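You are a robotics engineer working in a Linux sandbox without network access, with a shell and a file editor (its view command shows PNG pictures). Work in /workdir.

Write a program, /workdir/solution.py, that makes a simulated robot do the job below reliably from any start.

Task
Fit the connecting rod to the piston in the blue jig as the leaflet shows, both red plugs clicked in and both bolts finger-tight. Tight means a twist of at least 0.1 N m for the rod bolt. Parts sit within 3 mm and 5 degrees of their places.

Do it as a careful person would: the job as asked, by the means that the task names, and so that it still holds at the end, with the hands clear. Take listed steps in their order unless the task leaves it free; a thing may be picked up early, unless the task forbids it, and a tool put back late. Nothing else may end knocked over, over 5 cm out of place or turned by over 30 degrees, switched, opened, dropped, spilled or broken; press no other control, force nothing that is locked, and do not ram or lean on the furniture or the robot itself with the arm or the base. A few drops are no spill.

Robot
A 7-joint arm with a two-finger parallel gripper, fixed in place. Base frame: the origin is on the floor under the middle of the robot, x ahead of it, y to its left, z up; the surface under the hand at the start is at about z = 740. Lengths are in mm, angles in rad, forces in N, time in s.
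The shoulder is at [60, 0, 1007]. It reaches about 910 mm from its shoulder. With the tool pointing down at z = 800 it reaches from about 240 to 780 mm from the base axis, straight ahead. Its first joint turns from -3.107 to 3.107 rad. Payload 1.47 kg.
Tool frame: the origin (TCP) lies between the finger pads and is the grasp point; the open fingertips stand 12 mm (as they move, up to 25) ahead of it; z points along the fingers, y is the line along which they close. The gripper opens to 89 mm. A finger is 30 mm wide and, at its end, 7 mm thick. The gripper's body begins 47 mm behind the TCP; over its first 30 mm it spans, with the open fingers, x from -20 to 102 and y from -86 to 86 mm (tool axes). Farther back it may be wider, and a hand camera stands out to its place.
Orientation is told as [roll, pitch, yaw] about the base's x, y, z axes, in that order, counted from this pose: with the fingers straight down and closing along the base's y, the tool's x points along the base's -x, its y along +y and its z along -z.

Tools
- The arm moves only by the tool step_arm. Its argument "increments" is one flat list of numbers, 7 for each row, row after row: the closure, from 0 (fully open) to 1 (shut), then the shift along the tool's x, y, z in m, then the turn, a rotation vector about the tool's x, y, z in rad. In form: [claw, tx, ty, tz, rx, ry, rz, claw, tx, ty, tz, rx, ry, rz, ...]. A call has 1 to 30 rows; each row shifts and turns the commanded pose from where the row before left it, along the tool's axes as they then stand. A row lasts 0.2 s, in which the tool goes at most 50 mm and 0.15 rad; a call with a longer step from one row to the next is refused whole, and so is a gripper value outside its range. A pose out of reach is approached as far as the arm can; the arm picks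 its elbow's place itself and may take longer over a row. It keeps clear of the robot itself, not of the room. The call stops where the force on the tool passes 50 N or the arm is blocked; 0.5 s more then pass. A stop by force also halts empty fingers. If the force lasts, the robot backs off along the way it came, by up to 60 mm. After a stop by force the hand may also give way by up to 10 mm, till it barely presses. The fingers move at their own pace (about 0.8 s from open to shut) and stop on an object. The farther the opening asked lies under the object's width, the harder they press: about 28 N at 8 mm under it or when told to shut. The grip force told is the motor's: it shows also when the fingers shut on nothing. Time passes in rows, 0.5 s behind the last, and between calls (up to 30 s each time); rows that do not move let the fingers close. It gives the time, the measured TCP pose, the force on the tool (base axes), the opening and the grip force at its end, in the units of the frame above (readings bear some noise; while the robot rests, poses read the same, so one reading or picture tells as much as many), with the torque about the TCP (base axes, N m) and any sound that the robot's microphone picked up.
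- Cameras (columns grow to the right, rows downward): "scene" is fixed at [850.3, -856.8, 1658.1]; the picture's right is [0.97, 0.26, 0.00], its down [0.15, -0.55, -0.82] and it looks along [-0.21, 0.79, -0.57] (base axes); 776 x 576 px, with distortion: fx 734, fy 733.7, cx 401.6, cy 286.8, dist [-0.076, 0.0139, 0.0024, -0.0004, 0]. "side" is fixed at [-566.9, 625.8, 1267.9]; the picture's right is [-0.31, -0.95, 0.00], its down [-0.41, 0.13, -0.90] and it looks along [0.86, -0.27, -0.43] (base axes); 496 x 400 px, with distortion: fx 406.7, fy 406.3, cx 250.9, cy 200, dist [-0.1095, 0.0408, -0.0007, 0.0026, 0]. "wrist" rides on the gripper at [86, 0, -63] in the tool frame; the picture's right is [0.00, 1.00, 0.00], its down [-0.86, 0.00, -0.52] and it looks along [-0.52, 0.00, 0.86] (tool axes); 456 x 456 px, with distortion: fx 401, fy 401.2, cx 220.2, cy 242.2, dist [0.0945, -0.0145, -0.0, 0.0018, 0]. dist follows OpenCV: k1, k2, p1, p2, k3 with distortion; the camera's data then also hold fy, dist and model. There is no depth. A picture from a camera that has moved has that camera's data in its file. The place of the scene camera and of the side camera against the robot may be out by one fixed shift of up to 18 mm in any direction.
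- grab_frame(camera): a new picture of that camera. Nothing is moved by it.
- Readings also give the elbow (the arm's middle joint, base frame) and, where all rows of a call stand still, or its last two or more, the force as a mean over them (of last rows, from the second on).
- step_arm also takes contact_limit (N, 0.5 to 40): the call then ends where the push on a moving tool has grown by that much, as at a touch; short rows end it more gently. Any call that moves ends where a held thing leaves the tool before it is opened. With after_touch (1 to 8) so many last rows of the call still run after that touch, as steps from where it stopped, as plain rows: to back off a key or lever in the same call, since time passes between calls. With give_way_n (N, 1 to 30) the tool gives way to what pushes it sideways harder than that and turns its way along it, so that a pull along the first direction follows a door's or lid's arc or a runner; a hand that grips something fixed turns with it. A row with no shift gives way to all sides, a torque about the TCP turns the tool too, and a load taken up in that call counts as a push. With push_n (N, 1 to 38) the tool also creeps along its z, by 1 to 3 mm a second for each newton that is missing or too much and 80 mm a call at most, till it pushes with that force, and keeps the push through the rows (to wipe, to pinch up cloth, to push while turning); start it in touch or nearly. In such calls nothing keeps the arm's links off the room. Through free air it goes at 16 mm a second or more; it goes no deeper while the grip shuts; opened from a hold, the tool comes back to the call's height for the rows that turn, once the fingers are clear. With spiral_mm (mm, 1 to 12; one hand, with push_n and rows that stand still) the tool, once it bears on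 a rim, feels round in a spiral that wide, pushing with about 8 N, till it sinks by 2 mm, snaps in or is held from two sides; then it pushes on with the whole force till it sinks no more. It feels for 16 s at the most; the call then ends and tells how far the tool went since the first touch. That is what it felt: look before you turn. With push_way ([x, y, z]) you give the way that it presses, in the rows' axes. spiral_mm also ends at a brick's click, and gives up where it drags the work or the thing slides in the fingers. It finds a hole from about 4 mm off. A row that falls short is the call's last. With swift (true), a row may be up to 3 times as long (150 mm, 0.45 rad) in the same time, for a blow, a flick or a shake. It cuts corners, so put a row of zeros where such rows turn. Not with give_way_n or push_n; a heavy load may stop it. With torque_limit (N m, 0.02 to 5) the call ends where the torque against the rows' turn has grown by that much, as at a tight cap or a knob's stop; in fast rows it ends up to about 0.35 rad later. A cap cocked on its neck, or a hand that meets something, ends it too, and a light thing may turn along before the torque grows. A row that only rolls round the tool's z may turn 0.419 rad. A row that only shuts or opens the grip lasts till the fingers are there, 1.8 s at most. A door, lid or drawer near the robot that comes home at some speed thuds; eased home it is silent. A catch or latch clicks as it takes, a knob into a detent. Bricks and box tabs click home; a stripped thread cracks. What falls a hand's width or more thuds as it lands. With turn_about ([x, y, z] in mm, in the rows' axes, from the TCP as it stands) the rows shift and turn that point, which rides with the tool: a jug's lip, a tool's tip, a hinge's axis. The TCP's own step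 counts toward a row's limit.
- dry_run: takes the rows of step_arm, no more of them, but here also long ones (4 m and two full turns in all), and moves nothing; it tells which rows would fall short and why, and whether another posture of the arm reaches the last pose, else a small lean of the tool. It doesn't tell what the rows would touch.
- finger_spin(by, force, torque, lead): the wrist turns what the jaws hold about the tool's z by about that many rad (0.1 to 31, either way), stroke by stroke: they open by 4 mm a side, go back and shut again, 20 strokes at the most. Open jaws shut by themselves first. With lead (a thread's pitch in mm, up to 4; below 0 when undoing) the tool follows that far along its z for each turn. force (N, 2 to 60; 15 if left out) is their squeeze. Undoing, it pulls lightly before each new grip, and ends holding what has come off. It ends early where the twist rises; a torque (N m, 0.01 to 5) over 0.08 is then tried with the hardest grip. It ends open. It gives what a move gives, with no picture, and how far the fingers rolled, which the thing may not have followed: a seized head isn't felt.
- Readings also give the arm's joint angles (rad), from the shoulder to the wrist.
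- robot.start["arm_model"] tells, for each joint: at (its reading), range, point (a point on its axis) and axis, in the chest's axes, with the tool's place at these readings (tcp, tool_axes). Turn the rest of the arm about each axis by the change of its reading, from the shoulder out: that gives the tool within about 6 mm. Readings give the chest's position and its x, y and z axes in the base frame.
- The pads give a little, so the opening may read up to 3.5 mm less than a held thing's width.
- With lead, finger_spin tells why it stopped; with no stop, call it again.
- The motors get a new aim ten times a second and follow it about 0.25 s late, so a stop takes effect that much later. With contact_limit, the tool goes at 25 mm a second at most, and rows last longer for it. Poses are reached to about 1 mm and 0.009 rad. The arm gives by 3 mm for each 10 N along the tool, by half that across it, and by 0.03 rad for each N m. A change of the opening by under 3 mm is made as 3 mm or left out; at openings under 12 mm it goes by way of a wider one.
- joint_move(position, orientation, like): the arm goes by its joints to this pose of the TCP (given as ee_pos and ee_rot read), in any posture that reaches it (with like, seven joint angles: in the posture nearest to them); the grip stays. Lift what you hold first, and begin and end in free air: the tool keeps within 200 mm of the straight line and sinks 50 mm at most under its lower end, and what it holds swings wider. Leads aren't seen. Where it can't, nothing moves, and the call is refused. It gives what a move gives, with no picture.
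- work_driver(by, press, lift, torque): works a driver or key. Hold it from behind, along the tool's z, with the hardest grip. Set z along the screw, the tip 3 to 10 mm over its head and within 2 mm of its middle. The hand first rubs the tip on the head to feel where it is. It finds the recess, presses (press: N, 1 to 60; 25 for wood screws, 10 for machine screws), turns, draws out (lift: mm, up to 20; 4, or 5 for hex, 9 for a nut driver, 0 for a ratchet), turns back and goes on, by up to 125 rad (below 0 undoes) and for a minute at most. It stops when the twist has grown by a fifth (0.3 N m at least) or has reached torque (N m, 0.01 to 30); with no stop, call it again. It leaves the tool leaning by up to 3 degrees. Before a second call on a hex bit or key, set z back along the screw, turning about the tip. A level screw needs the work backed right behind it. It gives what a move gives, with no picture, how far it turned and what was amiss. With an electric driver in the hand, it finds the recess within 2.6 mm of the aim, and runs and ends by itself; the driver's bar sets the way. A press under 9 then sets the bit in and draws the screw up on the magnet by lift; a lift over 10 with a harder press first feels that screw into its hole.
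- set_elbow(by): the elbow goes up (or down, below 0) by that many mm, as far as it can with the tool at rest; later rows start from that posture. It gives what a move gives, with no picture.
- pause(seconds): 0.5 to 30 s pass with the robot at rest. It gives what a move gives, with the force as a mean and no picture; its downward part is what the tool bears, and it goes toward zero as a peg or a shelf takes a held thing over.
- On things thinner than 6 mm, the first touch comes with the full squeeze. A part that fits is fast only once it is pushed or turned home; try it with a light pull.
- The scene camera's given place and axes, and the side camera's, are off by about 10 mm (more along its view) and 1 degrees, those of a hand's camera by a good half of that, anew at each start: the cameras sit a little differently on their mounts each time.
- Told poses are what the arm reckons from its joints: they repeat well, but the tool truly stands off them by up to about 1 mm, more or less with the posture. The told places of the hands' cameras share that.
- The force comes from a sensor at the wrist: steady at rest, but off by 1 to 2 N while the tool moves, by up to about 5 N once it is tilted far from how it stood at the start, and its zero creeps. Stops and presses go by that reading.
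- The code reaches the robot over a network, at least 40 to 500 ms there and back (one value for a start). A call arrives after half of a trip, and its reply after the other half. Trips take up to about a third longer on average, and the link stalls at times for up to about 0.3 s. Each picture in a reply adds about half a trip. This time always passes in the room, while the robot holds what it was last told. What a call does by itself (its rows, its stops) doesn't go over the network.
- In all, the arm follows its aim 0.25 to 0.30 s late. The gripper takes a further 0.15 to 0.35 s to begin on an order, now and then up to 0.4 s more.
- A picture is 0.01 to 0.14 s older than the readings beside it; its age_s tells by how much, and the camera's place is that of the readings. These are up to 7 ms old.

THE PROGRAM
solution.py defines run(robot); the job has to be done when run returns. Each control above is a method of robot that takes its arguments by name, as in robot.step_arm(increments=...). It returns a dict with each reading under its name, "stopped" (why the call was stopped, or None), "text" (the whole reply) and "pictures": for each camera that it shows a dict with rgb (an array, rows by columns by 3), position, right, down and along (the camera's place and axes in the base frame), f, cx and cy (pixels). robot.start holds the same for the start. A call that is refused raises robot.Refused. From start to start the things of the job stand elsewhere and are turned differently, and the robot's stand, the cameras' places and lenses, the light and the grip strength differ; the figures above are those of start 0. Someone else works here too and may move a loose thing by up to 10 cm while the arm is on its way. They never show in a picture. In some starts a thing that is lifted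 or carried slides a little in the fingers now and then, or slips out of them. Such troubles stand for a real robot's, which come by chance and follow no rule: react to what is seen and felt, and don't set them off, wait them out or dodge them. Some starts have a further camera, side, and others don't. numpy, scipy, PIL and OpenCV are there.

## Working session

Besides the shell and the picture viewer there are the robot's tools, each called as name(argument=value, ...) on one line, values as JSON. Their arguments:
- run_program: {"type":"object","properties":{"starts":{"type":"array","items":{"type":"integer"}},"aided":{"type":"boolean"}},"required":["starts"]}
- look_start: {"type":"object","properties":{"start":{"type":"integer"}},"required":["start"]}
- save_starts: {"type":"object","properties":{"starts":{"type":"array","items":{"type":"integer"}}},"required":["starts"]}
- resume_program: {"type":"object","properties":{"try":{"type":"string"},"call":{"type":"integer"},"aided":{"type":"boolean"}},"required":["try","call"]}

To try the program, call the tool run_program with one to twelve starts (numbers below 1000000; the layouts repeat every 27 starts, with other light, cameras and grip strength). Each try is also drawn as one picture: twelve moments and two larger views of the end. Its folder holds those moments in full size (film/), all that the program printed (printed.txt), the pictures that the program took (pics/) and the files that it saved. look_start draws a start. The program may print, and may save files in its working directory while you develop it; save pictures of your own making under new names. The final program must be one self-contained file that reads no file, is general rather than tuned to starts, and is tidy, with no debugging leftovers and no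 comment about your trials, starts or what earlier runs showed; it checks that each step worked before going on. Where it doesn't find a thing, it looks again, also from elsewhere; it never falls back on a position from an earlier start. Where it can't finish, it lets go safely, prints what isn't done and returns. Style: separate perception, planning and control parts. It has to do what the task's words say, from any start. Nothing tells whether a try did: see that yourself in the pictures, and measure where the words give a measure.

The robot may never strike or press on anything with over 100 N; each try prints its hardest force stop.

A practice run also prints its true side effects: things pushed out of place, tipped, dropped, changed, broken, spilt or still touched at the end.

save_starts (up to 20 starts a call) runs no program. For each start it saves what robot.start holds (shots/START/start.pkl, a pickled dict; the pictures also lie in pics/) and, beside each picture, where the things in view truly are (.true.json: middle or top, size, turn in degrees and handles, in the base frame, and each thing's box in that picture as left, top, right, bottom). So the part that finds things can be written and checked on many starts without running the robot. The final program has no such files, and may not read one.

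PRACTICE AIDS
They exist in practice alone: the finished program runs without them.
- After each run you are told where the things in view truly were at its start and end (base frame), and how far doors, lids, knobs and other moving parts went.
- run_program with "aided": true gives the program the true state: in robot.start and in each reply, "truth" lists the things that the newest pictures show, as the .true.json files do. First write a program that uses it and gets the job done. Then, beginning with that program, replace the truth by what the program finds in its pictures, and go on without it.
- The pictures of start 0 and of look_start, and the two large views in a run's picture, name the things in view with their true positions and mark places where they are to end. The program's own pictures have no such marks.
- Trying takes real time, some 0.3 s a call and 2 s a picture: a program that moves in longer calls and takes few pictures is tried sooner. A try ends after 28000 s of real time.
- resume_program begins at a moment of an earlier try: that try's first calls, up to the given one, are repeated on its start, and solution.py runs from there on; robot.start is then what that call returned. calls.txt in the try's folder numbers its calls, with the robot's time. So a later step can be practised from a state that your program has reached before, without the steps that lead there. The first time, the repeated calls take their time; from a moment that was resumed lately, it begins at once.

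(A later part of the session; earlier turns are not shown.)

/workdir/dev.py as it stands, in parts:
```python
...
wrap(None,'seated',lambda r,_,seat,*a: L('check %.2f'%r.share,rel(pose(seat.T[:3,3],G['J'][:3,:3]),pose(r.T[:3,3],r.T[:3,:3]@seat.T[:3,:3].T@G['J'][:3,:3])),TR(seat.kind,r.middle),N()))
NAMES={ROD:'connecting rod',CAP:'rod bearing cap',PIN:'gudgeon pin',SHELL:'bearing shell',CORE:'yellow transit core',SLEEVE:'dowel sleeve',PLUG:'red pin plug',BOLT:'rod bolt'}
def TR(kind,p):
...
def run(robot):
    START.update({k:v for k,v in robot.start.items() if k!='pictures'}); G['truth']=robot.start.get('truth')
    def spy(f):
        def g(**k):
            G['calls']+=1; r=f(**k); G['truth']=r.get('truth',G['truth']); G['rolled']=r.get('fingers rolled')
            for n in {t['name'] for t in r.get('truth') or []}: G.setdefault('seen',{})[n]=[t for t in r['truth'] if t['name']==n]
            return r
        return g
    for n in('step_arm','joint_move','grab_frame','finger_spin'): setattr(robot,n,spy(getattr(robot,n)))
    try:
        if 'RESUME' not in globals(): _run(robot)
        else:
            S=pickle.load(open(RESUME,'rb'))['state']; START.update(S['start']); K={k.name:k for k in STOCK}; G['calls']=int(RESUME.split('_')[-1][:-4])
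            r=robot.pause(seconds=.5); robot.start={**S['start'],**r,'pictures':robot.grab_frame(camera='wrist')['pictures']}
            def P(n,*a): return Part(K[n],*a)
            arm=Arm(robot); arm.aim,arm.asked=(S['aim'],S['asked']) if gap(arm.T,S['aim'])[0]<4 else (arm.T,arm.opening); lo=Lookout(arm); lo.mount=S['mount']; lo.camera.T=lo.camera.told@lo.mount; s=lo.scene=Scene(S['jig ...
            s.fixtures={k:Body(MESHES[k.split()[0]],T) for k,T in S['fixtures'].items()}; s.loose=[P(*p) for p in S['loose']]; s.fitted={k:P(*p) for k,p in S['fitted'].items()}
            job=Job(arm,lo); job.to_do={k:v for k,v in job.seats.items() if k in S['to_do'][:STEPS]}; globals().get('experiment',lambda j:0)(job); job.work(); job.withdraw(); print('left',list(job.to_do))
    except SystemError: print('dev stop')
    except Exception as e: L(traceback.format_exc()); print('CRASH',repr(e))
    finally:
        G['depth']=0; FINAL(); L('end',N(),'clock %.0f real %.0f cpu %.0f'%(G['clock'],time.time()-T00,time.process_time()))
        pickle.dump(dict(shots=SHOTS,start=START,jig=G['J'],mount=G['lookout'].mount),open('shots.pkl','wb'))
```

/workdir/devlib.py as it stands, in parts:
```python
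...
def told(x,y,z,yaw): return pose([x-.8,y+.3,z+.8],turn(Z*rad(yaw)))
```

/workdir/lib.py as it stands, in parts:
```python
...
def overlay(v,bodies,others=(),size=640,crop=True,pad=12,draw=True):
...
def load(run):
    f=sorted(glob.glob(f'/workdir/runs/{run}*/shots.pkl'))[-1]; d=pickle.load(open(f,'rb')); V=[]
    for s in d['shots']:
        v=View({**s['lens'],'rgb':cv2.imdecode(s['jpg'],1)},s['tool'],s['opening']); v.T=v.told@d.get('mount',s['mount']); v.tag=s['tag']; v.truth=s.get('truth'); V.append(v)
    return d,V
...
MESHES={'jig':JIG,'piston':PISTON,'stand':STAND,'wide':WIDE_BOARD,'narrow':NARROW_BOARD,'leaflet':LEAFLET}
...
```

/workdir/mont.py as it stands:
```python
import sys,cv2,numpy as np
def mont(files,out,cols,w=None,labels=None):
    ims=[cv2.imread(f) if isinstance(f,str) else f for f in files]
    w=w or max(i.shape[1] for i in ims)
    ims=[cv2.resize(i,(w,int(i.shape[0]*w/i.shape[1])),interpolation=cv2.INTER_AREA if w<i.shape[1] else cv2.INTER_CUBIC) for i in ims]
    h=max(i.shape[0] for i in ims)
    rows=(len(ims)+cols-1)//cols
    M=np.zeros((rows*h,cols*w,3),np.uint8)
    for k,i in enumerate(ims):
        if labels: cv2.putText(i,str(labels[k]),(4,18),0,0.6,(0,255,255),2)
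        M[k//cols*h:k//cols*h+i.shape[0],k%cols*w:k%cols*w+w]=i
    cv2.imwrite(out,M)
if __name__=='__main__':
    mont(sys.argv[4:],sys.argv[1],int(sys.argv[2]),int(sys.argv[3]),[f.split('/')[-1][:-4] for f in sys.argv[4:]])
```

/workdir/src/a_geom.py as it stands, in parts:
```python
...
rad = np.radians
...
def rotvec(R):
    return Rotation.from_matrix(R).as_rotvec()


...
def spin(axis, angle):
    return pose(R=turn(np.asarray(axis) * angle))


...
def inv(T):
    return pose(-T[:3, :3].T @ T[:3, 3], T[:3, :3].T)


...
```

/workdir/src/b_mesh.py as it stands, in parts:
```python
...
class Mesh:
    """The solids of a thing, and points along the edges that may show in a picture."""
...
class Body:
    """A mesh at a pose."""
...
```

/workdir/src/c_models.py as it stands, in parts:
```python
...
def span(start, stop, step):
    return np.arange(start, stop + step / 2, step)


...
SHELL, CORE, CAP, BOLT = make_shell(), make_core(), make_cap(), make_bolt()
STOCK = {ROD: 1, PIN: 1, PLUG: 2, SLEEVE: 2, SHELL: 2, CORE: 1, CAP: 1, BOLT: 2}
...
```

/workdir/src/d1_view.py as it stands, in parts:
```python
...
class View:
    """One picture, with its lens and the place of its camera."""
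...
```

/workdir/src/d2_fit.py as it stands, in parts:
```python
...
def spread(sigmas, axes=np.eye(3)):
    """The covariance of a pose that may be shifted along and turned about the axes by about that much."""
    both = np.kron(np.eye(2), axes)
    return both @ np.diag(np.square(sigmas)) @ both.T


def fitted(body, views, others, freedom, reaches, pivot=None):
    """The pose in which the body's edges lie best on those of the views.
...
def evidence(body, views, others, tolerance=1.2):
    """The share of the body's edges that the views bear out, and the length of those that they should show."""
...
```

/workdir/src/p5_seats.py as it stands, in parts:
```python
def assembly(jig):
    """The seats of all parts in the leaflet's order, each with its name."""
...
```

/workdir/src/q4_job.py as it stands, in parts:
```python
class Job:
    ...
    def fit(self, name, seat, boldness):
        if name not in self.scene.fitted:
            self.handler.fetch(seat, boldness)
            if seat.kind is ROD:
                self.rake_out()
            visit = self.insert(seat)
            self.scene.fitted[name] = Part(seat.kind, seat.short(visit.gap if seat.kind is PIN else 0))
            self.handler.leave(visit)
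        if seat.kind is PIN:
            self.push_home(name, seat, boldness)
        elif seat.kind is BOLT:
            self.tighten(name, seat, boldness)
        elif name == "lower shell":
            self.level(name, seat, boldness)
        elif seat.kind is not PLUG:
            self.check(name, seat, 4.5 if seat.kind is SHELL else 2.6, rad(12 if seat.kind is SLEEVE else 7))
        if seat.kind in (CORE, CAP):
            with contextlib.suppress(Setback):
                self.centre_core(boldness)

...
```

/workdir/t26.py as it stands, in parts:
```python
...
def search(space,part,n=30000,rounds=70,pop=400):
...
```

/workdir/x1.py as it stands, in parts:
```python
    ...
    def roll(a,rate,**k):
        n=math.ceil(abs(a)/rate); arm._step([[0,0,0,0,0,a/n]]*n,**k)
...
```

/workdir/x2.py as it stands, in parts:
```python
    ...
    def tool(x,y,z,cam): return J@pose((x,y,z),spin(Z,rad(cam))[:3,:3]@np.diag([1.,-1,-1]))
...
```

```bash
cd /workdir; cat > roll.py <<'E'
# roll.py RUN.. : true tilt of the lower shell after each step
import sys,glob,pickle,re,numpy as np
for a in sys.argv[1:]:
  for f in sorted(glob.glob(f'/workdir/runs/{a}*/shots.pkl')):
    try: d=pickle.load(open(f,'rb')); log=open(f.replace('shots.pkl','log.txt')).read()
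    except Exception: continue
    J=d['jig']; steps=[(int(c),n) for n,c in re.findall(r'== (.*?) [\d.]+ \[c(\d+)',log)]; out={}
    for s in d['shots']:
        step=[n for c,n in steps if c<s['call']]
        for t in s['truth'] or []:
            p=(np.array(t['centre'])-J[:3,3])@J[:3,:3]
            if step and t['name']=='bearing shell' and abs(p[0])<10 and abs(p[1])<10 and 170<p[2]<216:
                v=t['tilt'] if p[2]<196 else 180-t['tilt']; l=out.setdefault(step[-1].replace(' shell','').replace(' bolt',''),[])
                if (p[2]<196 or len(step)>9) and l[-1:]!=[v]: l.append(v)
    if out: print(f.split('/')[-2],' | '.join('%s %s'%(k,' '.join(map(str,v))) for k,v in out.items()))
E
python roll.py 032 033 034 035 036 037 038 039 040 045; grep -h -A12 "== core" runs/045_start1[356]/log.txt | grep "pads\|touch\|advanced\|check\|picked\|==" | cut -c1-140
```

```text
033_start0 lower 3 | core 3 | upper 3 4
033_start2 upper 0 | cap 0 | rear 0 1 | front 1
033_start4 lower 5 3 | core 3 2 | upper 2 3 | cap 3 1 | rear 1 3 | front 3 2 4
034_start10 upper 1
034_start3 lower 1 | core 1 2 | upper 2 4
034_start5 lower 0 | core 0 | upper 0 1 | cap 1 0 | rear 0 1 3 | front 3 4
034_start6 lower 0 | core 0 | upper 0
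034_start7 upper 0
034_start8 lower 0 | core 0 | upper 0 | cap 0 | rear 0 1 0 1 3 6 7 8
035_start8 rear 1 | front 1 2 4
040_start8 rear  | front 
045_start13 lower 2 | core 2 | upper 2 5 | cap 5 | rear 5 6 | front 6 7
045_start15 lower 4 | core 4 | upper 4 | cap 4 5 | rear 5 6 | front 6 7
045_start16 upper 8 | cap 8 | rear 8 | front 8
045_start18 lower 6 3 | core 3 9 | upper 9 8 | cap 8 | rear 8 9 | front 9 10
== core 0.0 [c391 p77] clock 866 real 1437 cpu 340
  picked op 32.1 refit 0.4 mm 0.0 deg [c408 p81]
  pads 0.32 [-0.1  0.1] -0.0 deg true [ 0. -0. -1.] tilt 0 p82
  advanced short -1.3 [ -0.1   0.6 219.9] F[0.3 0.3 2. ] op 32.1  [c414 p82]
  check 0.57 [ 0.1  0.4 -0.8] r[-0.   0.  -0.1] true [-1. -0. -0.] tilt 0 [c423 p84]
  check 0.58 [ 0.   0.3 -0.7] r[ 0.  -0.1 -0.1] true [-1.  0. -0.] tilt 0 [c430 p86]
== upper shell 0.0 [c430 p86] clock 929 real 1489 cpu 343
== core 0.0 [c536 p104] clock 1158 real 1730 cpu 317
  picked op 32.0 refit 0.2 mm 0.0 deg [c556 p108]
  pads 0.30 [-0.9  0.8] -0.0 deg true [ 0.  1. -1.] tilt 41 p109
  pads 0.30 [-0.9  0.8] -0.0 deg true [ 0.  1. -1.] tilt 41 p109
  touch 4 [ -0.8   0.5 220.4] F[ 0.3 -0.9 -0.2] op 32.0 the force on the tool changed by as much as w to go 3.0 [c565 p109]
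  advanced short -0.3 [ -0.8   0.5 220.4] F[ 0.3 -0.9 -0.2] op 32.0 the force on the tool changed by as much as w [c565 p109]
  check 0.45 [-0.5  0.1  0.1] r[0.  0.  0.2] true [-0.  0. -2.] tilt 42 [c573 p111]
== core 0.0 [c415 p82] clock 1050 real 2406 cpu 1104
  picked op 55.6 refit 0.5 mm 0.1 deg [c435 p86]
  touch 4 [400.5 -25.1  34.4] F[ 0.7 -2.7  0.6] op 55.6 the force on the tool changed by as much as w to go 4.4 [c442 p86]
  advanced short -0.6 [400.5 -25.1  34.4] F[ 0.7 -2.7  0.6] op 55.6 the force on the tool changed by as much as w [c442 p86]
  picked op 32.0 refit 0.8 mm 0.0 deg [c462 p90]
  pads 0.28 [-0.2 -0. ] 0.0 deg  p91
```

```bash
cd /workdir; cat src/d1_view.py | sed -n 1,170p; sed -n 1,66p src/d2_fit.py; sed -n 75,112p src/d2_fit.py; cat pics.py
```

```text
# ======================================================================================
# Perception
# ======================================================================================

class View:
    """One picture, with its lens and the place of its camera."""

    def __init__(self, picture, tool=None, opening=None):
        self.rgb = picture["rgb"]
        self.focal = np.array([picture["f"], picture.get("fy", picture["f"])])
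        self.centre = np.array([picture["cx"], picture["cy"]])
        self.dist = np.array(picture.get("dist", np.zeros(5)), float)
        self.size = np.array(self.rgb.shape[1::-1])
        axes = np.array([picture["right"], picture["down"], picture["along"]]).T
        self.told = pose(picture["position"], Rotation.from_matrix(axes).as_matrix())
        self.T = self.told
        self.tool, self.opening = tool, opening
        self.fingers = [] if tool is None else fingers(tool, opening)

    @property
    def position(self):
        return self.T[:3, 3]

    def moved(self, tool):
        """The same camera with the tool at another pose, to tell what it would see from there."""
        view = copy.copy(self)
        view.T, view.fingers = tool @ inv(self.tool) @ self.T, fingers(tool, self.opening)
        return view

    def sees(self, points, bodies, border=12):
        seen = self.within(self.project(points), border)
        seen[seen] = ~self.hidden(points[seen], [*bodies, *self.fingers])
        return seen

    def gradients(self):
        smooth = cv2.GaussianBlur(self.rgb.astype(np.float32), (0, 0), 0.7)
        return [cv2.Scharr(smooth, -1, *d, scale=1 / 32) for d in ((1, 0), (0, 1))]

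    def tints(self):
        """Logarithms of red over green and of blue over green; dark pixels count as grey."""
        logs = np.log(cv2.GaussianBlur(self.rgb.astype(np.float32), (0, 0), 0.8) + 12)
        return logs[..., [0, 2]] - logs[..., 1:2]

    def pixels(self, local):
        """Pixels of points that are given in the camera's frame."""
        flat = np.clip(local[..., :2] / np.maximum(local[..., 2:], 1.0), -1.3, 1.3)
        x, y = flat[..., 0], flat[..., 1]
        k1, k2, p1, p2 = self.dist[:4]
        rr = x * x + y * y
        gain = 1 + rr * (k1 + rr * k2)
        bent = np.stack([x * gain + 2 * p1 * x * y + p2 * (rr + 2 * x * x),
                         y * gain + 2 * p2 * x * y + p1 * (rr + 2 * y * y)], -1)
        return bent * self.focal + self.centre

    def project(self, points):
        return self.pixels(apply(inv(self.T), points))

    def within(self, uv, border=2):
        return np.all((uv >= border) & (uv <= self.size - 1 - border), axis=-1)

    def rays(self, uv):
        uv = np.asarray(uv, float)
        flat = cv2.undistortPoints(((uv - self.centre) / self.focal).reshape(-1, 1, 2), np.eye(3), self.dist)
        return np.insert(flat.reshape(uv.shape), 2, 1, axis=-1) @ self.T[:3, :3].T

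    def on_level(self, uv, z):
        rays = self.rays(uv)
        return self.position + rays * (z - self.position[2]) / np.minimum(rays[..., 2:], -1e-3)

    def silhouette(self, bodies):
        mask = np.zeros(self.rgb.shape[:2], np.uint8)
        for body in bodies:
            local = apply(inv(self.T) @ body.T, body.mesh.triangles)
            local = local[(local[..., 2] > 5).all(1) & (np.linalg.det(local) < 0)]
            for corners in np.round(self.pixels(local) * 8).astype(np.int32):
                cv2.fillConvexPoly(mask, corners, 1, shift=3)
        return mask > 0

    def hidden(self, points, bodies, slack=0.8):
        """Which of the points lie behind one of the bodies."""
        rays = points - self.position
        hidden = np.zeros(len(points), bool)
        ranges = np.linalg.norm(rays, axis=1)
        for body in bodies:
            middle = apply(body.T, body.mesh.middle) - self.position
            nearest = np.clip(rays @ middle / ranges ** 2, 0, 1)[:, None] * rays
            near = np.flatnonzero(~hidden & (np.linalg.norm(nearest - middle, axis=1) < body.mesh.radius))
            if not len(near):
                continue
            eye = apply(inv(body.T), self.position)
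            corners = body.mesh.triangles - eye
            corners = corners[np.sum(corners[:, 0] * body.mesh.normals, axis=1) < 0]
            walls = np.cross(np.roll(corners, -1, axis=1), corners)
            volume = np.sum(walls[:, 0] * corners[:, 2], axis=1).astype(np.float32)
            local = (rays[near] @ body.T[:3, :3]).astype(np.float32)
            a, b, c = (local @ walls[:, i].T.astype(np.float32) for i in range(3))
            reach = (1 - slack / ranges[near, None]).astype(np.float32)
            hidden[near] = ((a > 0) & (b > 0) & (c > 0) & (volume < (a + b + c) * reach)).any(1)
        return hidden


def sample(image, uv):
    """Values of the image at the pixels uv, which have two leading axes."""
    return cv2.remap(image, uv.astype(np.float32), None, cv2.INTER_LINEAR, borderMode=cv2.BORDER_REPLICATE)


class Outline:
    """The edge points of a body that a view shows, and the picture's edges near each."""

    def __init__(self, view, body, others=()):
        mesh = body.mesh
        eye = apply(inv(body.T), view.position)
        faces = np.sum(mesh.sides * (eye - mesh.points), axis=2) > 0
        index = np.flatnonzero((faces[0] != faces[1]) | (mesh.sharp & faces[0]))
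        to_camera = inv(view.T) @ body.T
        index = index[view.within(view.pixels(apply(to_camera, mesh.points[index])), 3)]
        index = index[~view.hidden(apply(body.T, mesh.points[index]), [*others, body])]
        self.view, self.points = view, apply(body.T, mesh.points[index])
        local = apply(to_camera, mesh.points[index])
        self.uv = view.pixels(local)
        slopes = np.stack([view.pixels(local + 0.01 * d) - self.uv for d in view.T[:3, :3]], 2) / 0.01
        along = np.einsum("nij,nj->ni", slopes, mesh.tangents[index] @ body.T[:3, :3].T)
        self.weights = np.minimum(np.linalg.norm(along, axis=1) * mesh.lengths[index], 12) / 4
        self.normals = unit(along[:, ::-1] * [1, -1])
        self.slopes, self.pull = slopes, np.einsum("ni,nij->nj", self.normals, slopes)
        self.strokes = along * mesh.lengths[index, None]

    def draw(self, mask, width):
        ends = np.stack([self.uv - self.strokes / 2, self.uv + self.strokes / 2], 1)
        cv2.polylines(mask, np.round(ends * 8).astype(np.int32), False, 1, width, shift=3)

    def search(self, reach, keep=4):
        """Offsets along the normals and strengths (0 to 1) of the best edges within reach."""
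        if not len(self.uv):
            return np.zeros((0, keep)), np.zeros((0, keep))
        steps = np.arange(-math.ceil(reach) - 1, math.ceil(reach) + 2)
        uv = self.uv[:, None] + steps[:, None] * self.normals[:, None]
        gx, gy = (sample(g, uv) for g in self.view.gradients)
        nx, ny = self.normals.T[:, :, None, None]
        across = np.linalg.norm(gx * nx + gy * ny, axis=2)
        along = np.linalg.norm(gx * ny - gy * nx, axis=2)[:, 1:-1]
        before, peak, after = across[:, :-2], across[:, 1:-1], across[:, 2:]
        offsets = steps[1:-1] + 0.5 * (after - before) / np.maximum(2 * peak - before - after, 1e-3)
        clear = np.maximum(peak - 1.5 * along - 1.0, 0) * ((peak > before) & (peak >= after))
        best = np.argsort(-clear, axis=1)[:, :keep]
        clear = np.take_along_axis(clear, best, 1)
        return np.where(clear > 0, np.take_along_axis(offsets, best, 1), 99.0), clear / (clear + 6)

    def jacobian(self, pivot):
        """Pixels along the normals for each shift of the body and each turn about pivot."""
        return np.column_stack([self.pull, np.cross(self.points - pivot, self.pull)])


def settle(J, offsets, strengths, weights, stiffness, bias, reach):
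    """The step that lays most edge points on edges, matched softly and ever more strictly.

    stiffness and bias give the prior: the cost of a step s is s' stiffness s / 2 + bias' s.
    """
    step = np.zeros(J.shape[1])
    for sigma in np.geomspace(max(reach / 2, 0.8), 0.6, 9):
        misses = offsets - (J @ step)[:, None]
        odds = strengths * np.exp(-0.5 * (misses / sigma) ** 2)
        odds *= (weights / (odds.sum(1) + 0.25))[:, None] / sigma ** 2
        information = J.T @ (J * odds.sum(1)[:, None])
        step = np.linalg.solve(information + stiffness, J.T @ (odds * offsets).sum(1) - bias)
    return step, information


def outlines_of(body, views, others):
    return [Outline(view, body, [*others, *view.fingers]) for view in views]


def drift(T, origin, pivot):
    """The shift of pivot, a point of the body, and the turn that lead from origin to T."""
    return np.concatenate([apply(T, pivot) - apply(origin, pivot), rotvec(T[:3, :3] @ origin[:3, :3].T)])


def stepped(T, step, pivot):
    R = turn(step[3:]) @ T[:3, :3]
    return pose(apply(T, pivot) + step[:3] - R @ pivot, R)


def spread(sigmas, axes=np.eye(3)):
    """The covariance of a pose that may be shifted along and turned about the axes by about that much."""
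    both = np.kron(np.eye(2), axes)
    return both @ np.diag(np.square(sigmas)) @ both.T


def fitted(body, views, others, freedom, reaches, pivot=None):
    """The pose in which the body's edges lie best on those of the views.

    freedom is the covariance of the given pose, taken at the pivot, a point in the body's frame.
    """
    T, stiffness = body.T, np.linalg.inv(freedom)
    pivot = body.mesh.middle if pivot is None else pivot
    for reach in reaches:
        outlines = outlines_of(Body(body.mesh, T), views, others)
        rows = [(o.jacobian(apply(T, pivot)), *o.search(reach), o.weights) for o in outlines]
        step, _ = settle(*map(np.concatenate, zip(*rows)), stiffness, stiffness @ drift(T, body.T, pivot), reach)
        T = stepped(T, step, pivot)
    return T


def evidence(body, views, others, tolerance=1.2):
    """The share of the body's edges that the views bear out, and the length of those that they should show."""
    borne, length = 0.0, 0.0
    for outline in outlines_of(body, views, others):
        offsets, strengths = outline.search(tolerance + 0.5)
        if len(offsets):
            borne += outline.weights @ (strengths * np.exp(-0.5 * (offsets / tolerance) ** 2)).max(1)
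            length += outline.weights.sum()
    return borne / max(length, 1.0), length


def calibrated(mount, jig, views, reaches):
    """The correction to the wrist camera's place and the jig's pose that best explain the views."""
    stiffness = np.diag(1 / np.square([30, 30, 3, 0.002, 0.002, 0.2, 6, 6, 12, 0.012, 0.012, 0.012]))
    expected = jig
    for reach in reaches:
        rows = []
        for view in views:
            view.T = view.told @ mount
            outline = Outline(view, Body(JIG, jig), [Body(PISTON, jig), *view.fingers])
            of_camera = outline.jacobian(view.position) @ np.kron(np.eye(2), view.T[:3, :3])
            rows.append((np.column_stack([outline.jacobian(jig[:3, 3]), -of_camera]),
                         *outline.search(reach), outline.weights))
        so_far = np.concatenate([drift(jig, expected, np.zeros(3)), drift(mount, np.eye(4), np.zeros(3))])
        step, _ = settle(*map(np.concatenate, zip(*rows)), stiffness, stiffness @ so_far, reach)
        jig, mount = stepped(jig, step[:6], np.zeros(3)), mount @ twist(step[6:])
    for view in views:
        view.T = view.told @ mount
    return mount, jig


def best_fit(kind, starts, views, others, freedom, reaches=(10, 5, 3, 2), pivot=None):
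    """The part, fitted from each of the starting poses, that the views bear out best."""
    parts = []
    for start, roll in itertools.product(starts, kind.rolls):
        own = freedom
        if kind.lathed:
            along = np.outer(*[np.concatenate([np.zeros(3), start[:3, 2]])] * 2)
            own = (np.eye(6) - along) @ freedom @ (np.eye(6) - along) + along * (0.1 if len(kind.rolls) > 1 else 1e-8)
        part = Part(kind, fitted(Part(kind, start @ roll), views, others, own, reaches, pivot))
        part.share, part.length = evidence(part, views, others)
        if kind.lathed:
            part.T = pose(part.T[:3, 3], frame_from(part.T[:3, 2], start[:3, 1]))
        parts.append(part)
    return max(parts, key=lambda part: part.share)


LOOSE = spread([5, 5, 3, 0.12, 0.12, 0.12])
ON_TOP = spread([5, 5, 0.05, 3e-4, 3e-4, 0.1])


def laid_down(part, bench, slant, slack):
    """The part's pose when set exactly on the bench or on a board, or None if it does not nearly lie so."""
    kind, T = part.kind, upright(part)
    up = min(((rest @ S)[2, :3] for rest in kind.rests for S in kind.alike), key=lambda up: angle_between(up, T[2, :3]))
    rested = stepped(part.T, np.concatenate([np.zeros(3), np.cross(T[:3, :3] @ up, Z)]), kind.mesh.middle)
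    above = min(apply(rested, kind.mesh.corners)[:, 2].min() - bench - np.array([0, BOARD_TOP]), key=abs)
    return shifted(rested, -Z * above) if angle_between(up, T[2, :3]) < slant and abs(above) < slack else None


def measured(part, views, others, bench, reaches=(8, 5, 3, 2)):
    """The part as the views show it: lying on a top, unless they clearly speak against that."""
    free = best_fit(part.kind, [part.T], views, others, LOOSE, reaches)
    starts = [T for T in (laid_down(start, bench, rad(20), 4.5) for start in (free, part)) if T is not None]
    if not starts:
        return free
    lying = best_fit(part.kind, starts, views, others, ON_TOP, (5, 3, 2))
    lying.lying = True
    return lying if lying.share > 0.86 * free.share - 0.04 * (part.kind is SLEEVE) else free
# pics.py RUN n n n ... [-o] : montage of program pictures (with -o: model overlay; -z: zoom on load/last body)
exec(open('/workdir/lib.py').read())
a=[x for x in sys.argv[2:] if x[0]!='-']; fl=[x for x in sys.argv[2:] if x[0]=='-']
f=sorted(glob.glob(f'/workdir/runs/{sys.argv[1]}*/shots.pkl'))[-1]; d=pickle.load(open(f,'rb')); ims=[]
M={'jig':JIG,'piston':PISTON,'stand':STAND,'wide':WIDE_BOARD,'narrow':NARROW_BOARD,'leaflet':LEAFLET,**{k.name:k.mesh for k in STOCK}}
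for n in a:
    s=d['shots'][int(n)]; v=View({**s['lens'],'rgb':cv2.imdecode(s['jpg'],1)},s['tool'],s['opening']); v.T=v.told@s['mount']
    B=[Body(M[k],T) for k,T in s['bodies']]+([Body(M[s['load'][0]],v.tool@inv(s['load'][1]))] if s['load'] else [])
    z=[x[2:] for x in fl if x.startswith('-z')]
    if z:
        c=[b for b in B if b.mesh is M[z[0]]]; b=min(c,key=lambda b:np.linalg.norm(v.project(b.middle)-v.centre))
        im=overlay(v,[b],[x for x in B if x is not b]+v.fingers,size=400,pad=30,draw='-o' in fl)
    else: im=overlay(v,B,v.fingers,size=456,crop=False,draw='-o' in fl)
    cv2.putText(im,s['tag'],(4,14),0,.45,(0,255,255),1); ims.append(im)
w=min(len(ims),3 if len(ims) in(5,6,9) else 4)
while len(ims)%w: ims.append(ims[0]*0)
if os.path.exists('v/a.png'): os.remove('v/a.png')
cv2.imwrite('v/a.png',np.vstack([np.hstack(ims[i:i+w]) for i in range(0,len(ims),w)]))
```

```bash
cd /workdir; python pics.py 045_start18 71 72 74 75 88 89 97 98 -zshell; awk '/== lower shell/,/== core/' runs/045_start15/log.txt | cut -c1-170 | grep -v "confirm\|jig seen\|route"
```

```text
== lower shell 0.0 [c397 p79] clock 857 real 1454 cpu 278
  plan ('[429.1 104.2  36.4] tilt 15 lean 0 cam -93', 'w 52.8 op 66', 'STAGE [160.   83.   26.4]') 2s
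  picked op 52.3 refit 0.8 mm 0.1 deg [c419 p83]
  carried [161.7  80.2  36.4] tilt 15 lean 0 cam -60 gap 0 op 65.8 [c421 p83]
  touch 4 [162.2  80.3  36.2] F[ 0.1 -0.7  0.6] op 52.3 the force on the tool changed by as much as w to go 4.8 [c423 p83]
  advanced short -0.2 [162.2  80.3  36.2] F[ 0.1 -0.7  0.6] op 52.3 the force on the tool changed by as much as w [c423 p83]
  left [162.   80.4  81.7] F[ 0.4 -0.6  0.1] op 65.9  [c425 p83]
  plan ('[155.8  79.9  25.6] tilt 0 lean 0 cam 29', 'w 23.7 op 37', '') 0s
  true_up 1.6 0.005 -> 0.4 0.005
  picked op 23.8 refit 0.6 mm 0.1 deg [c451 p87]
  !!! the shell cannot be brought to its place as it is held [c451 p87]
recover [155.7  79.1  70. ] F[ 0.2 -0.3 -0.6] op 23.8  [c451 p87]
touch 4 [156.2  80.2  25.2] F[ 0.2 -0.6  0.5] op 23.8 the force on the tool changed by as much as w to go 4.7 [c454 p87]
advanced short -0.3 [156.2  80.2  25.2] F[ 0.2 -0.6  0.5] op 23.8 the force on the tool changed by as much as w [c454 p87]
left [155.4  79.8  70.6] F[ 0.1 -0.4  0. ] op 37.1  [c456 p87]
== lower shell 0.5 [c456 p87] clock 1000 real 1570 cpu 292
  plan ('[156.7  79.3  25.6] tilt 0 lean 0 cam 29', 'w 23.7 op 37', '') 0s
  true_up 1.8 0.003 -> 0.7 0.003
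  touch 14 [156.7  80.   70.1] F[ 0.2 -0.2 -0. ] op 0.0 the held thing left the tool; the commanded p to go 0.7 [c480 p91]
  !!! the shell did not come up [c480 p91]
recover [156.7  80.   70.1] F[ 0.2 -0.2 -0. ] op 0.0 the held thing left the tool; the commanded p [c480 p91]
search shell [161.8  82.8  57.6]
  review 6 new: shell [168.   79.1  26.1] lying 0.55 doubts [[270.0, -106.0], [57.0, -76.0]] lacking [] 10s [c501 p97]
== lower shell 1.0 [c501 p97] clock 1079 real 1651 cpu 308
  plan ('[164.   74.7  26.5] tilt 0 lean -0 cam 47', 'w 23.7 op 37', '') 3s
  true_up 1.5 0.004 -> 0.3 0.004
  picked op 23.8 refit 0.4 mm 0.1 deg [c521 p101]
  carried [  0.   -6.  208.1] tilt 0 lean -0 cam 90 gap 11 op 31.7 [c524 p101]
  pads 0.54 [-0.6 -0.2] -0.3 deg true [-1.  1. -1.] tilt 0 p102
  touch 4 [ -0.2  -4.4 202.2] F[0.5 0.1 0.7] op 23.8 the force on the tool changed by as much as w to go 7.9 [c528 p102]
  advanced short -6.2 [ -0.2  -4.4 202.2] F[0.5 0.1 0.7] op 23.8 the force on the tool changed by as much as w [c528 p102]
  left [ -0.7  -5.3 248. ] F[ 0.6 -0.7 -0.4] op 32.0  [c530 p102]
  check 0.59 [0.3 0.3 0.2] r[-0.4  0.2  0.1] true [-1.  1. -1.] tilt 4 [c536 p104]
== core 0.0 [c536 p104] clock 1158 real 1730 cpu 317
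```

View /workdir/v/a.png

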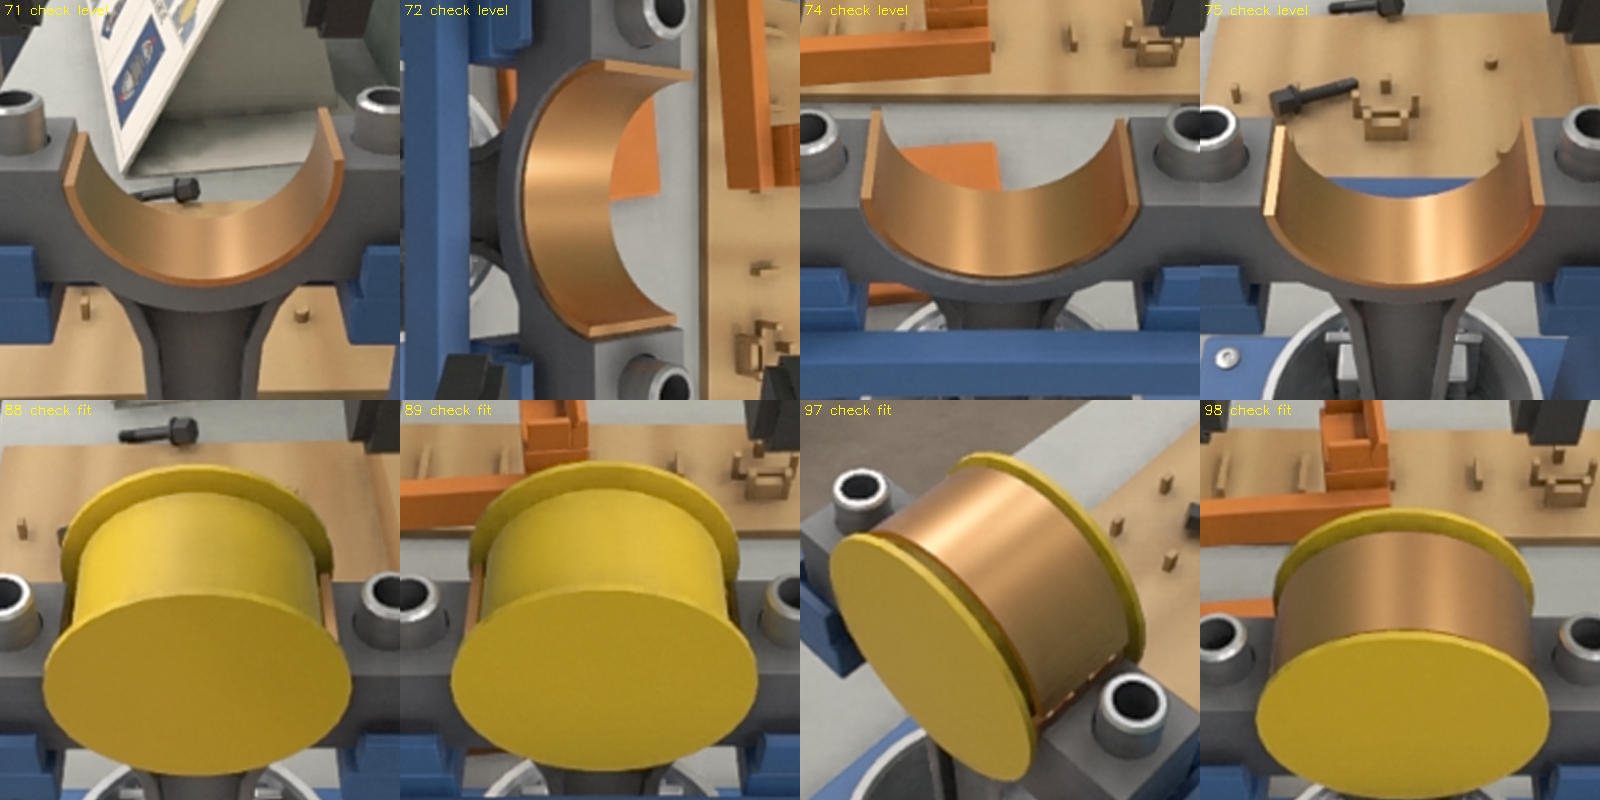

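```bash
cd /workdir; cat > t41.py <<'E'
exec(open('/workdir/lib.py').read())
import re
M={**MESHES,**{k.name:k.mesh for k in STOCK}}
def roll_of(seat,views,others,jig):
    axes=seat.T[:3,:3]; ends=Mesh(SHELL.mesh.solids)
    out=[]
    for a in span(-12,12,3):
        T=fitted(Body(SHELL.mesh,seat.T@spin(X,rad(a))),views,others,spread([1.5,.4,.4,.04,.004,.01],axes),(3,2,2),np.zeros(3))
        out.append((evidence(Body(SHELL.mesh,T),views,others,.8)[0],np.degrees(rotvec(seat.T[:3,:3].T@T[:3,:3])[0])))
    return out
for a in sys.argv[1:]:
  for f in sorted(glob.glob(f'/workdir/runs/{a}*/shots.pkl')):
    d=pickle.load(open(f,'rb')); J=d['jig']; log=open(f.replace('shots.pkl','log.txt')).read(); steps=[(int(c),n) for n,c in re.findall(r'== (.*?) [\d.]+ \[c(\d+)',log)]
    seat=assembly(J)['lower shell']; grp=[]
    for i,s in enumerate(d['shots']):
        step=[n for c,n in steps if c<s['call']][-1:]
        if step in(['lower shell'],['core']) and ('check' in s['tag'] or 'centre_core' in s['tag']): grp.append((i,s,step[0]))
    for (i,s,step),(j,s2,_) in zip(grp[::2],grp[1::2]):
        V=[]
        for x in(s,s2):
            v=View({**x['lens'],'rgb':cv2.imdecode(x['jpg'],1)},x['tool'],x['opening']); v.T=v.told@x['mount']; V.append(v)
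        B=[Body(M[k],T) for k,T in s['bodies'] if not(k=='shell' and np.linalg.norm(T[:3,3]-seat.T[:3,3])<15)]
        tr=[(t['tilt'],((t['centre']-J[:3,3])@J[:3,:3]).round(1).tolist()) for x in(s,s2) for t in x['truth'] or [] if t['name']=='bearing shell' and np.linalg.norm(t['centre']-seat.T[:3,3])<25]
        o=sorted(roll_of(seat,V,B,J),reverse=True)
        print(f.split('/')[-2],i,step[:5],tr[:1],' '.join('%.1f(%.3f)'%(r,e) for e,r in o[:5]),flush=True)
E
export OMP_NUM_THREADS=1 OPENBLAS_NUM_THREADS=1; python t41.py 033 034 045; python - <<'E'
import pickle,glob
d=pickle.load(open('/workdir/runs/045_start18/shots.pkl','rb')); print([t for t in d['shots'][72]['truth'] if 'shell' in t['name']][0])
E
```

```text
033_start0 95 lower [(3, [0.8, 0.5, 182.9])] 3.4(0.620) 3.4(0.619) -1.5(0.573) 1.2(0.529) 7.3(0.522)
033_start0 98 lower [(3, [0.8, 0.5, 182.9])] 2.9(0.610) 2.8(0.610) 2.9(0.610) 2.7(0.609) 2.7(0.609)
033_start0 106 core [(3, [0.8, 0.5, 182.9])] 3.1(0.592) 3.2(0.591) 3.3(0.590) -2.1(0.513) -2.4(0.512)
033_start2 75 lower [] -0.6(0.668) -0.5(0.664) -0.6(0.663) -0.6(0.661) 3.6(0.537)
033_start2 78 lower [] -0.8(0.661) -0.5(0.660) -0.8(0.659) 3.6(0.545) 4.0(0.535)
033_start2 86 core [] -1.8(0.648) -2.0(0.644) -1.6(0.641) -3.2(0.589) -12.3(0.534)
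033_start4 102 lower [(5, [0.8, 2.1, 182.6])] 5.2(0.516) 5.3(0.516) 5.1(0.515) 5.2(0.515) 4.9(0.514)
033_start4 105 lower [(3, [0.8, 1.1, 182.6])] 2.9(0.593) 3.1(0.593) 3.0(0.593) 2.9(0.593) 2.9(0.593)
033_start4 121 core [(2, [0.8, 1.1, 182.6])] 2.1(0.733) 1.9(0.731) 2.4(0.731) -1.3(0.676) 7.1(0.581)
034_start10 72 lower [] -0.9(0.554) -0.8(0.554) -0.9(0.554) -4.9(0.428) -9.2(0.416)
034_start10 92 core [] -3.7(0.642) 0.0(0.637) -0.6(0.636) 0.7(0.633) -10.9(0.595)
034_start3 68 lower [(1, [-0.4, -0.5, 182.5])] -1.7(0.700) -1.8(0.700) -1.7(0.700) -1.7(0.698) -3.8(0.574)
034_start3 71 lower [(1, [-0.4, -0.5, 182.5])] -1.6(0.626) -1.6(0.621) 0.2(0.566) -4.3(0.553) 2.7(0.503)
034_start3 74 lower [(1, [-0.4, -0.5, 182.5])] -1.8(0.606) -1.8(0.604) 0.1(0.569) -4.5(0.536) 2.7(0.490)
034_start3 77 lower [(1, [-0.4, -0.5, 182.5])] -1.6(0.624) -1.6(0.624) -4.1(0.568) 0.3(0.566) 2.8(0.498)
034_start3 88 core [(2, [0.3, 0.2, 182.5])] -2.0(0.618) -1.8(0.594) -1.6(0.594) -14.0(0.580) -8.3(0.535)
034_start5 77 lower [(0, [0.3, -0.6, 182.4])] 0.2(0.614) 0.3(0.614) 0.4(0.613) 0.2(0.612) 0.6(0.611)
034_start5 84 core [(0, [0.3, -0.6, 182.4])] -0.1(0.704) 0.2(0.696) 4.6(0.629) 5.9(0.589) -4.1(0.579)
034_start6 79 lower [(0, [1.3, 0.2, 181.5])] 0.8(0.595) 0.8(0.594) 0.8(0.593) 0.8(0.593) -6.5(0.480)
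034_start6 86 core [(0, [1.3, 0.2, 181.5])] 1.1(0.694) 0.9(0.693) 1.4(0.683) 4.1(0.624) -2.5(0.622)
034_start7 78 lower [] -0.2(0.553) -0.1(0.553) -0.2(0.553) -8.3(0.411) -8.4(0.409)
034_start7 86 core [] -4.2(0.708) 0.5(0.670) -0.2(0.663) -0.8(0.658) -12.5(0.644)
034_start8 98 lower [(0, [1.7, 0.6, 182.8])] 0.3(0.582) 0.3(0.582) 0.2(0.582) 0.3(0.582) 0.4(0.582)
034_start8 105 core [(0, [0.7, 0.6, 182.8])] 0.0(0.657) 0.2(0.652) 2.7(0.582) 4.1(0.564) 4.9(0.557)
045_start13 73 lower [(2, [0.2, 1.0, 182.9])] 2.3(0.570) 2.3(0.569) 2.1(0.568) 2.1(0.568) 2.2(0.568)
045_start13 76 lower [(2, [0.2, 1.0, 182.9])] 2.1(0.594) 2.2(0.594) 2.1(0.594) 2.2(0.593) 2.1(0.593)
045_start13 83 core [(2, [0.2, 1.0, 182.9])] 2.2(0.608) 2.4(0.607) 0.0(0.602) 2.0(0.597) 6.5(0.571)
045_start13 85 core [(2, [0.2, 1.0, 182.9])] 1.6(0.610) 1.7(0.606) 2.0(0.603) 2.2(0.600) 6.9(0.548)
045_start15 103 lower [(4, [-0.8, 1.2, 182.0])] 3.9(0.542) 3.9(0.542) -0.5(0.522) -0.6(0.519) 6.1(0.467)
045_start15 110 core [(4, [-0.8, 1.2, 182.0])] 7.1(0.597) 6.8(0.593) -8.9(0.487) -10.8(0.464) -3.2(0.450)
045_start15 112 core [(4, [-0.8, 1.2, 182.0])] 6.2(0.617) 6.1(0.542) -9.6(0.530) -11.7(0.527) -3.9(0.498)
045_start16 81 lower [] 8.0(0.582) 7.9(0.582) 7.9(0.581) -1.3(0.479) -1.3(0.476)
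045_start16 92 core [] 8.7(0.644) 7.9(0.644) 8.3(0.644) 0.6(0.497) -2.8(0.490)
045_start16 94 core [] 7.8(0.644) 8.2(0.644) 8.6(0.642) 0.2(0.493) -1.0(0.487)
045_start18 71 lower [(6, [1.1, 1.1, 182.6])] 5.9(0.603) 5.8(0.602) 5.7(0.602) 5.8(0.602) 5.8(0.602)
045_start18 74 lower [(3, [0.4, 0.4, 182.6])] 2.9(0.597) 3.0(0.597) 3.0(0.596) 3.2(0.596) 3.1(0.596)
045_start18 77 lower [(3, [0.4, 0.4, 182.6])] 2.9(0.652) 3.0(0.651) 2.9(0.651) 3.0(0.651) 3.1(0.651)
045_start18 80 lower [(3, [0.4, 0.4, 182.6])] 2.6(0.632) 2.6(0.632) 2.7(0.632) 2.7(0.632) 2.8(0.631)
045_start18 88 core [(9, [1.1, 1.1, 182.6])] -11.1(0.620) 9.4(0.607) 9.6(0.603) -11.8(0.603) 0.3(0.569)
045_start18 90 core [(9, [1.1, 1.1, 182.6])] 9.8(0.666) 9.6(0.665) 9.5(0.659) -2.4(0.525) -2.7(0.519)
{'name': 'bearing shell', 'centre': [268.0, 563.0, 923.0], 'size': [24.0, 53.0, 26.0], 'yaw': -45.0, 'tilt': 6, 'foot_top_z': [907.0, 938.0]}
```

```bash
cd /workdir; python - <<'E'
import glob,re
for f in sorted(glob.glob('runs/0[34]*/log.txt')):
    step='';car=''
    for l in open(f):
        s=l.strip()
        if s.startswith('=='): step=' '.join(s.split('[')[0].split()[1:-1])
        if s.startswith('carried'): car=re.search(r'tilt.*cam -?\d+',s).group(0)
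        m=re.match(r'pads ([\d.]+) \[(.*?)\] (\S+) deg(.*)',s)
        if m:
            x,z=map(float,m.group(2).split()); a=float(m.group(3))
            if (abs(x)>1.2 or abs(z)>1.4 or abs(a)>2.5) : print(f[5:16],step,m.group(1),x,z,a,car,m.group(4)[:40])
E
```

```text
033_start0/ pin 0.69 1.8 -1.4 0.3 tilt 0 lean 0 cam 90  p36
033_start0/ rear sleeve 0.55 1.8 -2.1 2.2 tilt 15 lean 0 cam 180  p54
033_start0/ rear sleeve 0.44 2.2 -2.2 -1.6 tilt 45 lean -2 cam 163  p55
033_start0/ rear sleeve 0.53 3.1 -3.5 -3.4 tilt 45 lean -2 cam 163  p59
033_start0/ rear sleeve 0.61 -2.0 2.3 6.4 tilt 17 lean -1 cam -30  p60
033_start0/ front sleeve 0.62 1.0 -2.9 -17.7 tilt 23 lean -1 cam -45  p67
033_start0/ front sleeve 0.61 1.3 -2.5 -19.3 tilt 28 lean -2 cam 151  p73
033_start0/ front sleeve 0.39 2.7 -1.8 1.6 tilt 4 lean 1 cam 150  p82
033_start0/ core 0.38 -1.2 1.4 15.3 tilt 0 lean 0 cam 90  p103
033_start0/ upper shell 0.60 -0.8 0.8 -2.7 tilt 1 lean -0 cam 90  p116
033_start2/ pin 0.67 1.3 -1.6 -1.0 tilt 0 lean 0 cam 90  p35
033_start2/ pin 0.69 1.3 -0.5 0.0 tilt 21 lean 0 cam -180  p36
033_start2/ rear sleeve 0.67 2.9 -3.8 -4.5 tilt 14 lean 0 cam 180  p53
033_start2/ front sleeve 0.56 3.8 -2.9 -0.3 tilt 13 lean 1 cam 15  p60
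033_start2/ front sleeve 0.48 1.1 0.2 6.0 tilt 53 lean 2 cam 123  p61
033_start2/ core 0.33 0.5 -0.5 -24.8 tilt 0 lean 0 cam 90  p83
033_start2/ core 0.39 -0.9 1.5 1.6 tilt 1 lean 0 cam 91  p84
033_start2/ cap 0.59 2.0 -1.0 1.1 tilt 20 lean 0 cam 90  p108
033_start2/ rear bolt 0.60 1.3 0.7 5.7 tilt 19 lean 0 cam 90  p115
033_start2/ rear bolt 0.48 -2.1 1.2 -7.2 tilt 60 lean 0 cam 151  p116
033_start2/ front bolt 0.50 0.6 0.7 -8.4 tilt 77 lean -0 cam -45  p155
033_start4/ rear sleeve 0.49 0.8 -0.5 2.7 tilt 15 lean -1 cam -179  p52
033_start4/ rear sleeve 0.41 1.5 0.1 1.7 tilt 3 lean -2 cam -165  p53
033_start4/ front sleeve 0.48 2.5 -3.0 -3.1 tilt 4 lean -2 cam -165  p60
033_start4/ front sleeve 0.58 -2.2 1.8 -0.9 tilt 2 lean 1 cam -165  p67
033_start4/ front sleeve 0.57 3.6 -2.2 4.5 tilt 4 lean -0 cam 90  p68
033_start4/ front sleeve 0.60 3.8 -3.5 2.8 tilt 9 lean -0 cam 90  p75
033_start4/ front sleeve 0.53 3.2 -2.8 3.4 tilt 4 lean -1 cam 30  p83
033_start4/ front sleeve 0.57 2.7 -2.2 2.2 tilt 5 lean -4 cam -1  p91
033_start4/ core 0.33 -4.8 7.4 2.6 tilt 0 lean -0 cam 89  p119
033_start4/ rear bolt 0.34 -2.1 2.5 -1.8 tilt 1 lean -0 cam 90  p142
033_start4/ rear bolt 0.39 1.6 1.7 4.9 tilt 32 lean -1 cam 179  p154
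033_start4/ front bolt 0.43 1.2 -0.9 4.5 tilt 91 lean -0 cam -14  p165
033_start4/ front bolt 0.41 0.9 -2.5 2.2 tilt 91 lean -0 cam -19  p170
034_start10 rod 0.18 -0.1 1.8 0.6 tilt 0 lean 0 cam 90   p30
034_start10 rod 0.57 -1.1 3.4 -1.0 tilt 0 lean 0 cam 90   p30
034_start10 core 0.32 -1.5 1.3 -0.0 tilt 0 lean 0 cam 90   p91
034_start3/ upper shell 0.76 -1.3 -0.2 0.2 tilt 0 lean 0 cam 90  true [ 0.  1. -1.] tilt 180 p94
034_start6/ core 0.31 -6.7 5.4 -22.9 tilt 0 lean 0 cam 90  true [1. 8. 4.] tilt 15 p85
034_start7/ pin 0.65 -1.2 1.2 3.4 tilt 45 lean 45 cam -180   p36
034_start7/ front sleeve 0.63 0.0 -0.2 4.2 tilt 15 lean -0 cam 90   p60
034_start7/ front sleeve 0.60 0.4 0.5 2.6 tilt 19 lean 0 cam 90   p62
034_start7/ core 0.26 -2.5 -0.9 0.0 tilt 0 lean 0 cam 90   p84
034_start7/ core 0.35 -10.2 4.3 -22.9 tilt 0 lean 0 cam 90   p84
034_start8/ rod 0.56 0.7 1.6 -0.1 tilt 0 lean 0 cam 90  true [2. 1. 0.] tilt 1 p33
034_start8/ pin 0.57 1.6 -0.5 0.5 tilt 10 lean -0 cam 180  true [ 1.  1. -0.] tilt 35 p41
034_start8/ rear bolt 0.42 0.7 -0.7 -4.1 tilt 75 lean 0 cam -0  true [1. 1. 0.] tilt 5 p133
045_start13 rear sleeve 0.59 -1.5 -0.7 -0.3 tilt 0 lean 0 cam 180  true [-1.  1. -0.] tilt 0 p57
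045_start13 lower shell 0.56 -1.3 -1.0 -1.4 tilt 0 lean -0 cam 90  true [-0.  1. -1.] tilt 0 p72
045_start13 rear bolt 0.42 0.4 -2.6 -10.5 tilt 75 lean -0 cam -0  true [-0.  0. -0.] tilt 11 p107
045_start15 rear sleeve 0.60 0.2 -0.6 5.6 tilt 15 lean 0 cam -30  true [ 0. -0. -1.] tilt 0 p65
045_start15 front sleeve 0.58 0.2 -1.0 3.3 tilt 15 lean -0 cam 90  true [-1. -2. -3.] tilt 0 p73
045_start15 front sleeve 0.50 -0.0 0.6 -7.0 tilt 18 lean -0 cam 90  true [-1. -3. -1.] tilt 21 p75
045_start15 rear bolt 0.55 1.6 0.7 2.3 tilt 75 lean 0 cam -0  true [-0. -0. -1.] tilt 2 p145
045_start16 rod 0.62 -1.7 -0.9 -1.6 tilt 0 lean -0 cam 90   p32
045_start16 pin 0.70 0.5 1.5 2.2 tilt 45 lean 45 cam 180   p39
045_start16 core 0.34 -8.1 5.0 0.0 tilt 0 lean 0 cam 90   p91
045_start16 cap 0.59 1.5 -0.2 0.3 tilt 10 lean 0 cam 90  true [-0. -0. -0.] tilt 0 p120
045_start16 rear bolt 0.58 -2.2 0.5 -4.2 tilt 30 lean -0 cam -0  true [-0. -0. -1.] tilt 4 p139
045_start16 front bolt 0.58 0.2 -0.8 7.2 tilt 75 lean 0 cam 30  true [-0. -1. -0.] tilt 7 p150
045_start18 core 0.26 2.0 -2.2 0.0 tilt 0 lean 0 cam 90  true [-0. -2. -3.] tilt 30 p86
045_start18 core 0.31 -6.3 5.0 -22.9 tilt 0 lean 0 cam 90  true [-1.  6.  4.] tilt 30 p86
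045_start9/ pin 0.58 1.6 -0.5 0.3 tilt 10 lean -0 cam 180  true [ 1. -0. -0.] tilt 0 p38
```

```bash
cd /workdir; cat > t42.py <<'E'
exec(open('/workdir/lib.py').read())
M={**MESHES,**{k.name:k.mesh for k in STOCK}}; ims=[]
for run,n in (('045_start18',86),('045_start13',82),('045_start16',91),('034_start7',84)):
    d=pickle.load(open(sorted(glob.glob(f'/workdir/runs/{run}*/shots.pkl'))[-1],'rb')); s=d['shots'][n]
    v=View({**s['lens'],'rgb':cv2.imdecode(s['jpg'],1)},s['tool'],s['opening']); v.T=v.told@s['mount']
    b=Body(M[s['load'][0]],v.tool@inv(s['load'][1])); ims.append(np.vstack([overlay(v,[b],v.fingers,size=380,pad=40,draw=x) for x in(0,1)]))
cv2.imwrite('v/a.png',np.hstack(ims))
E
python t42.py
```

```text
(no output)
```

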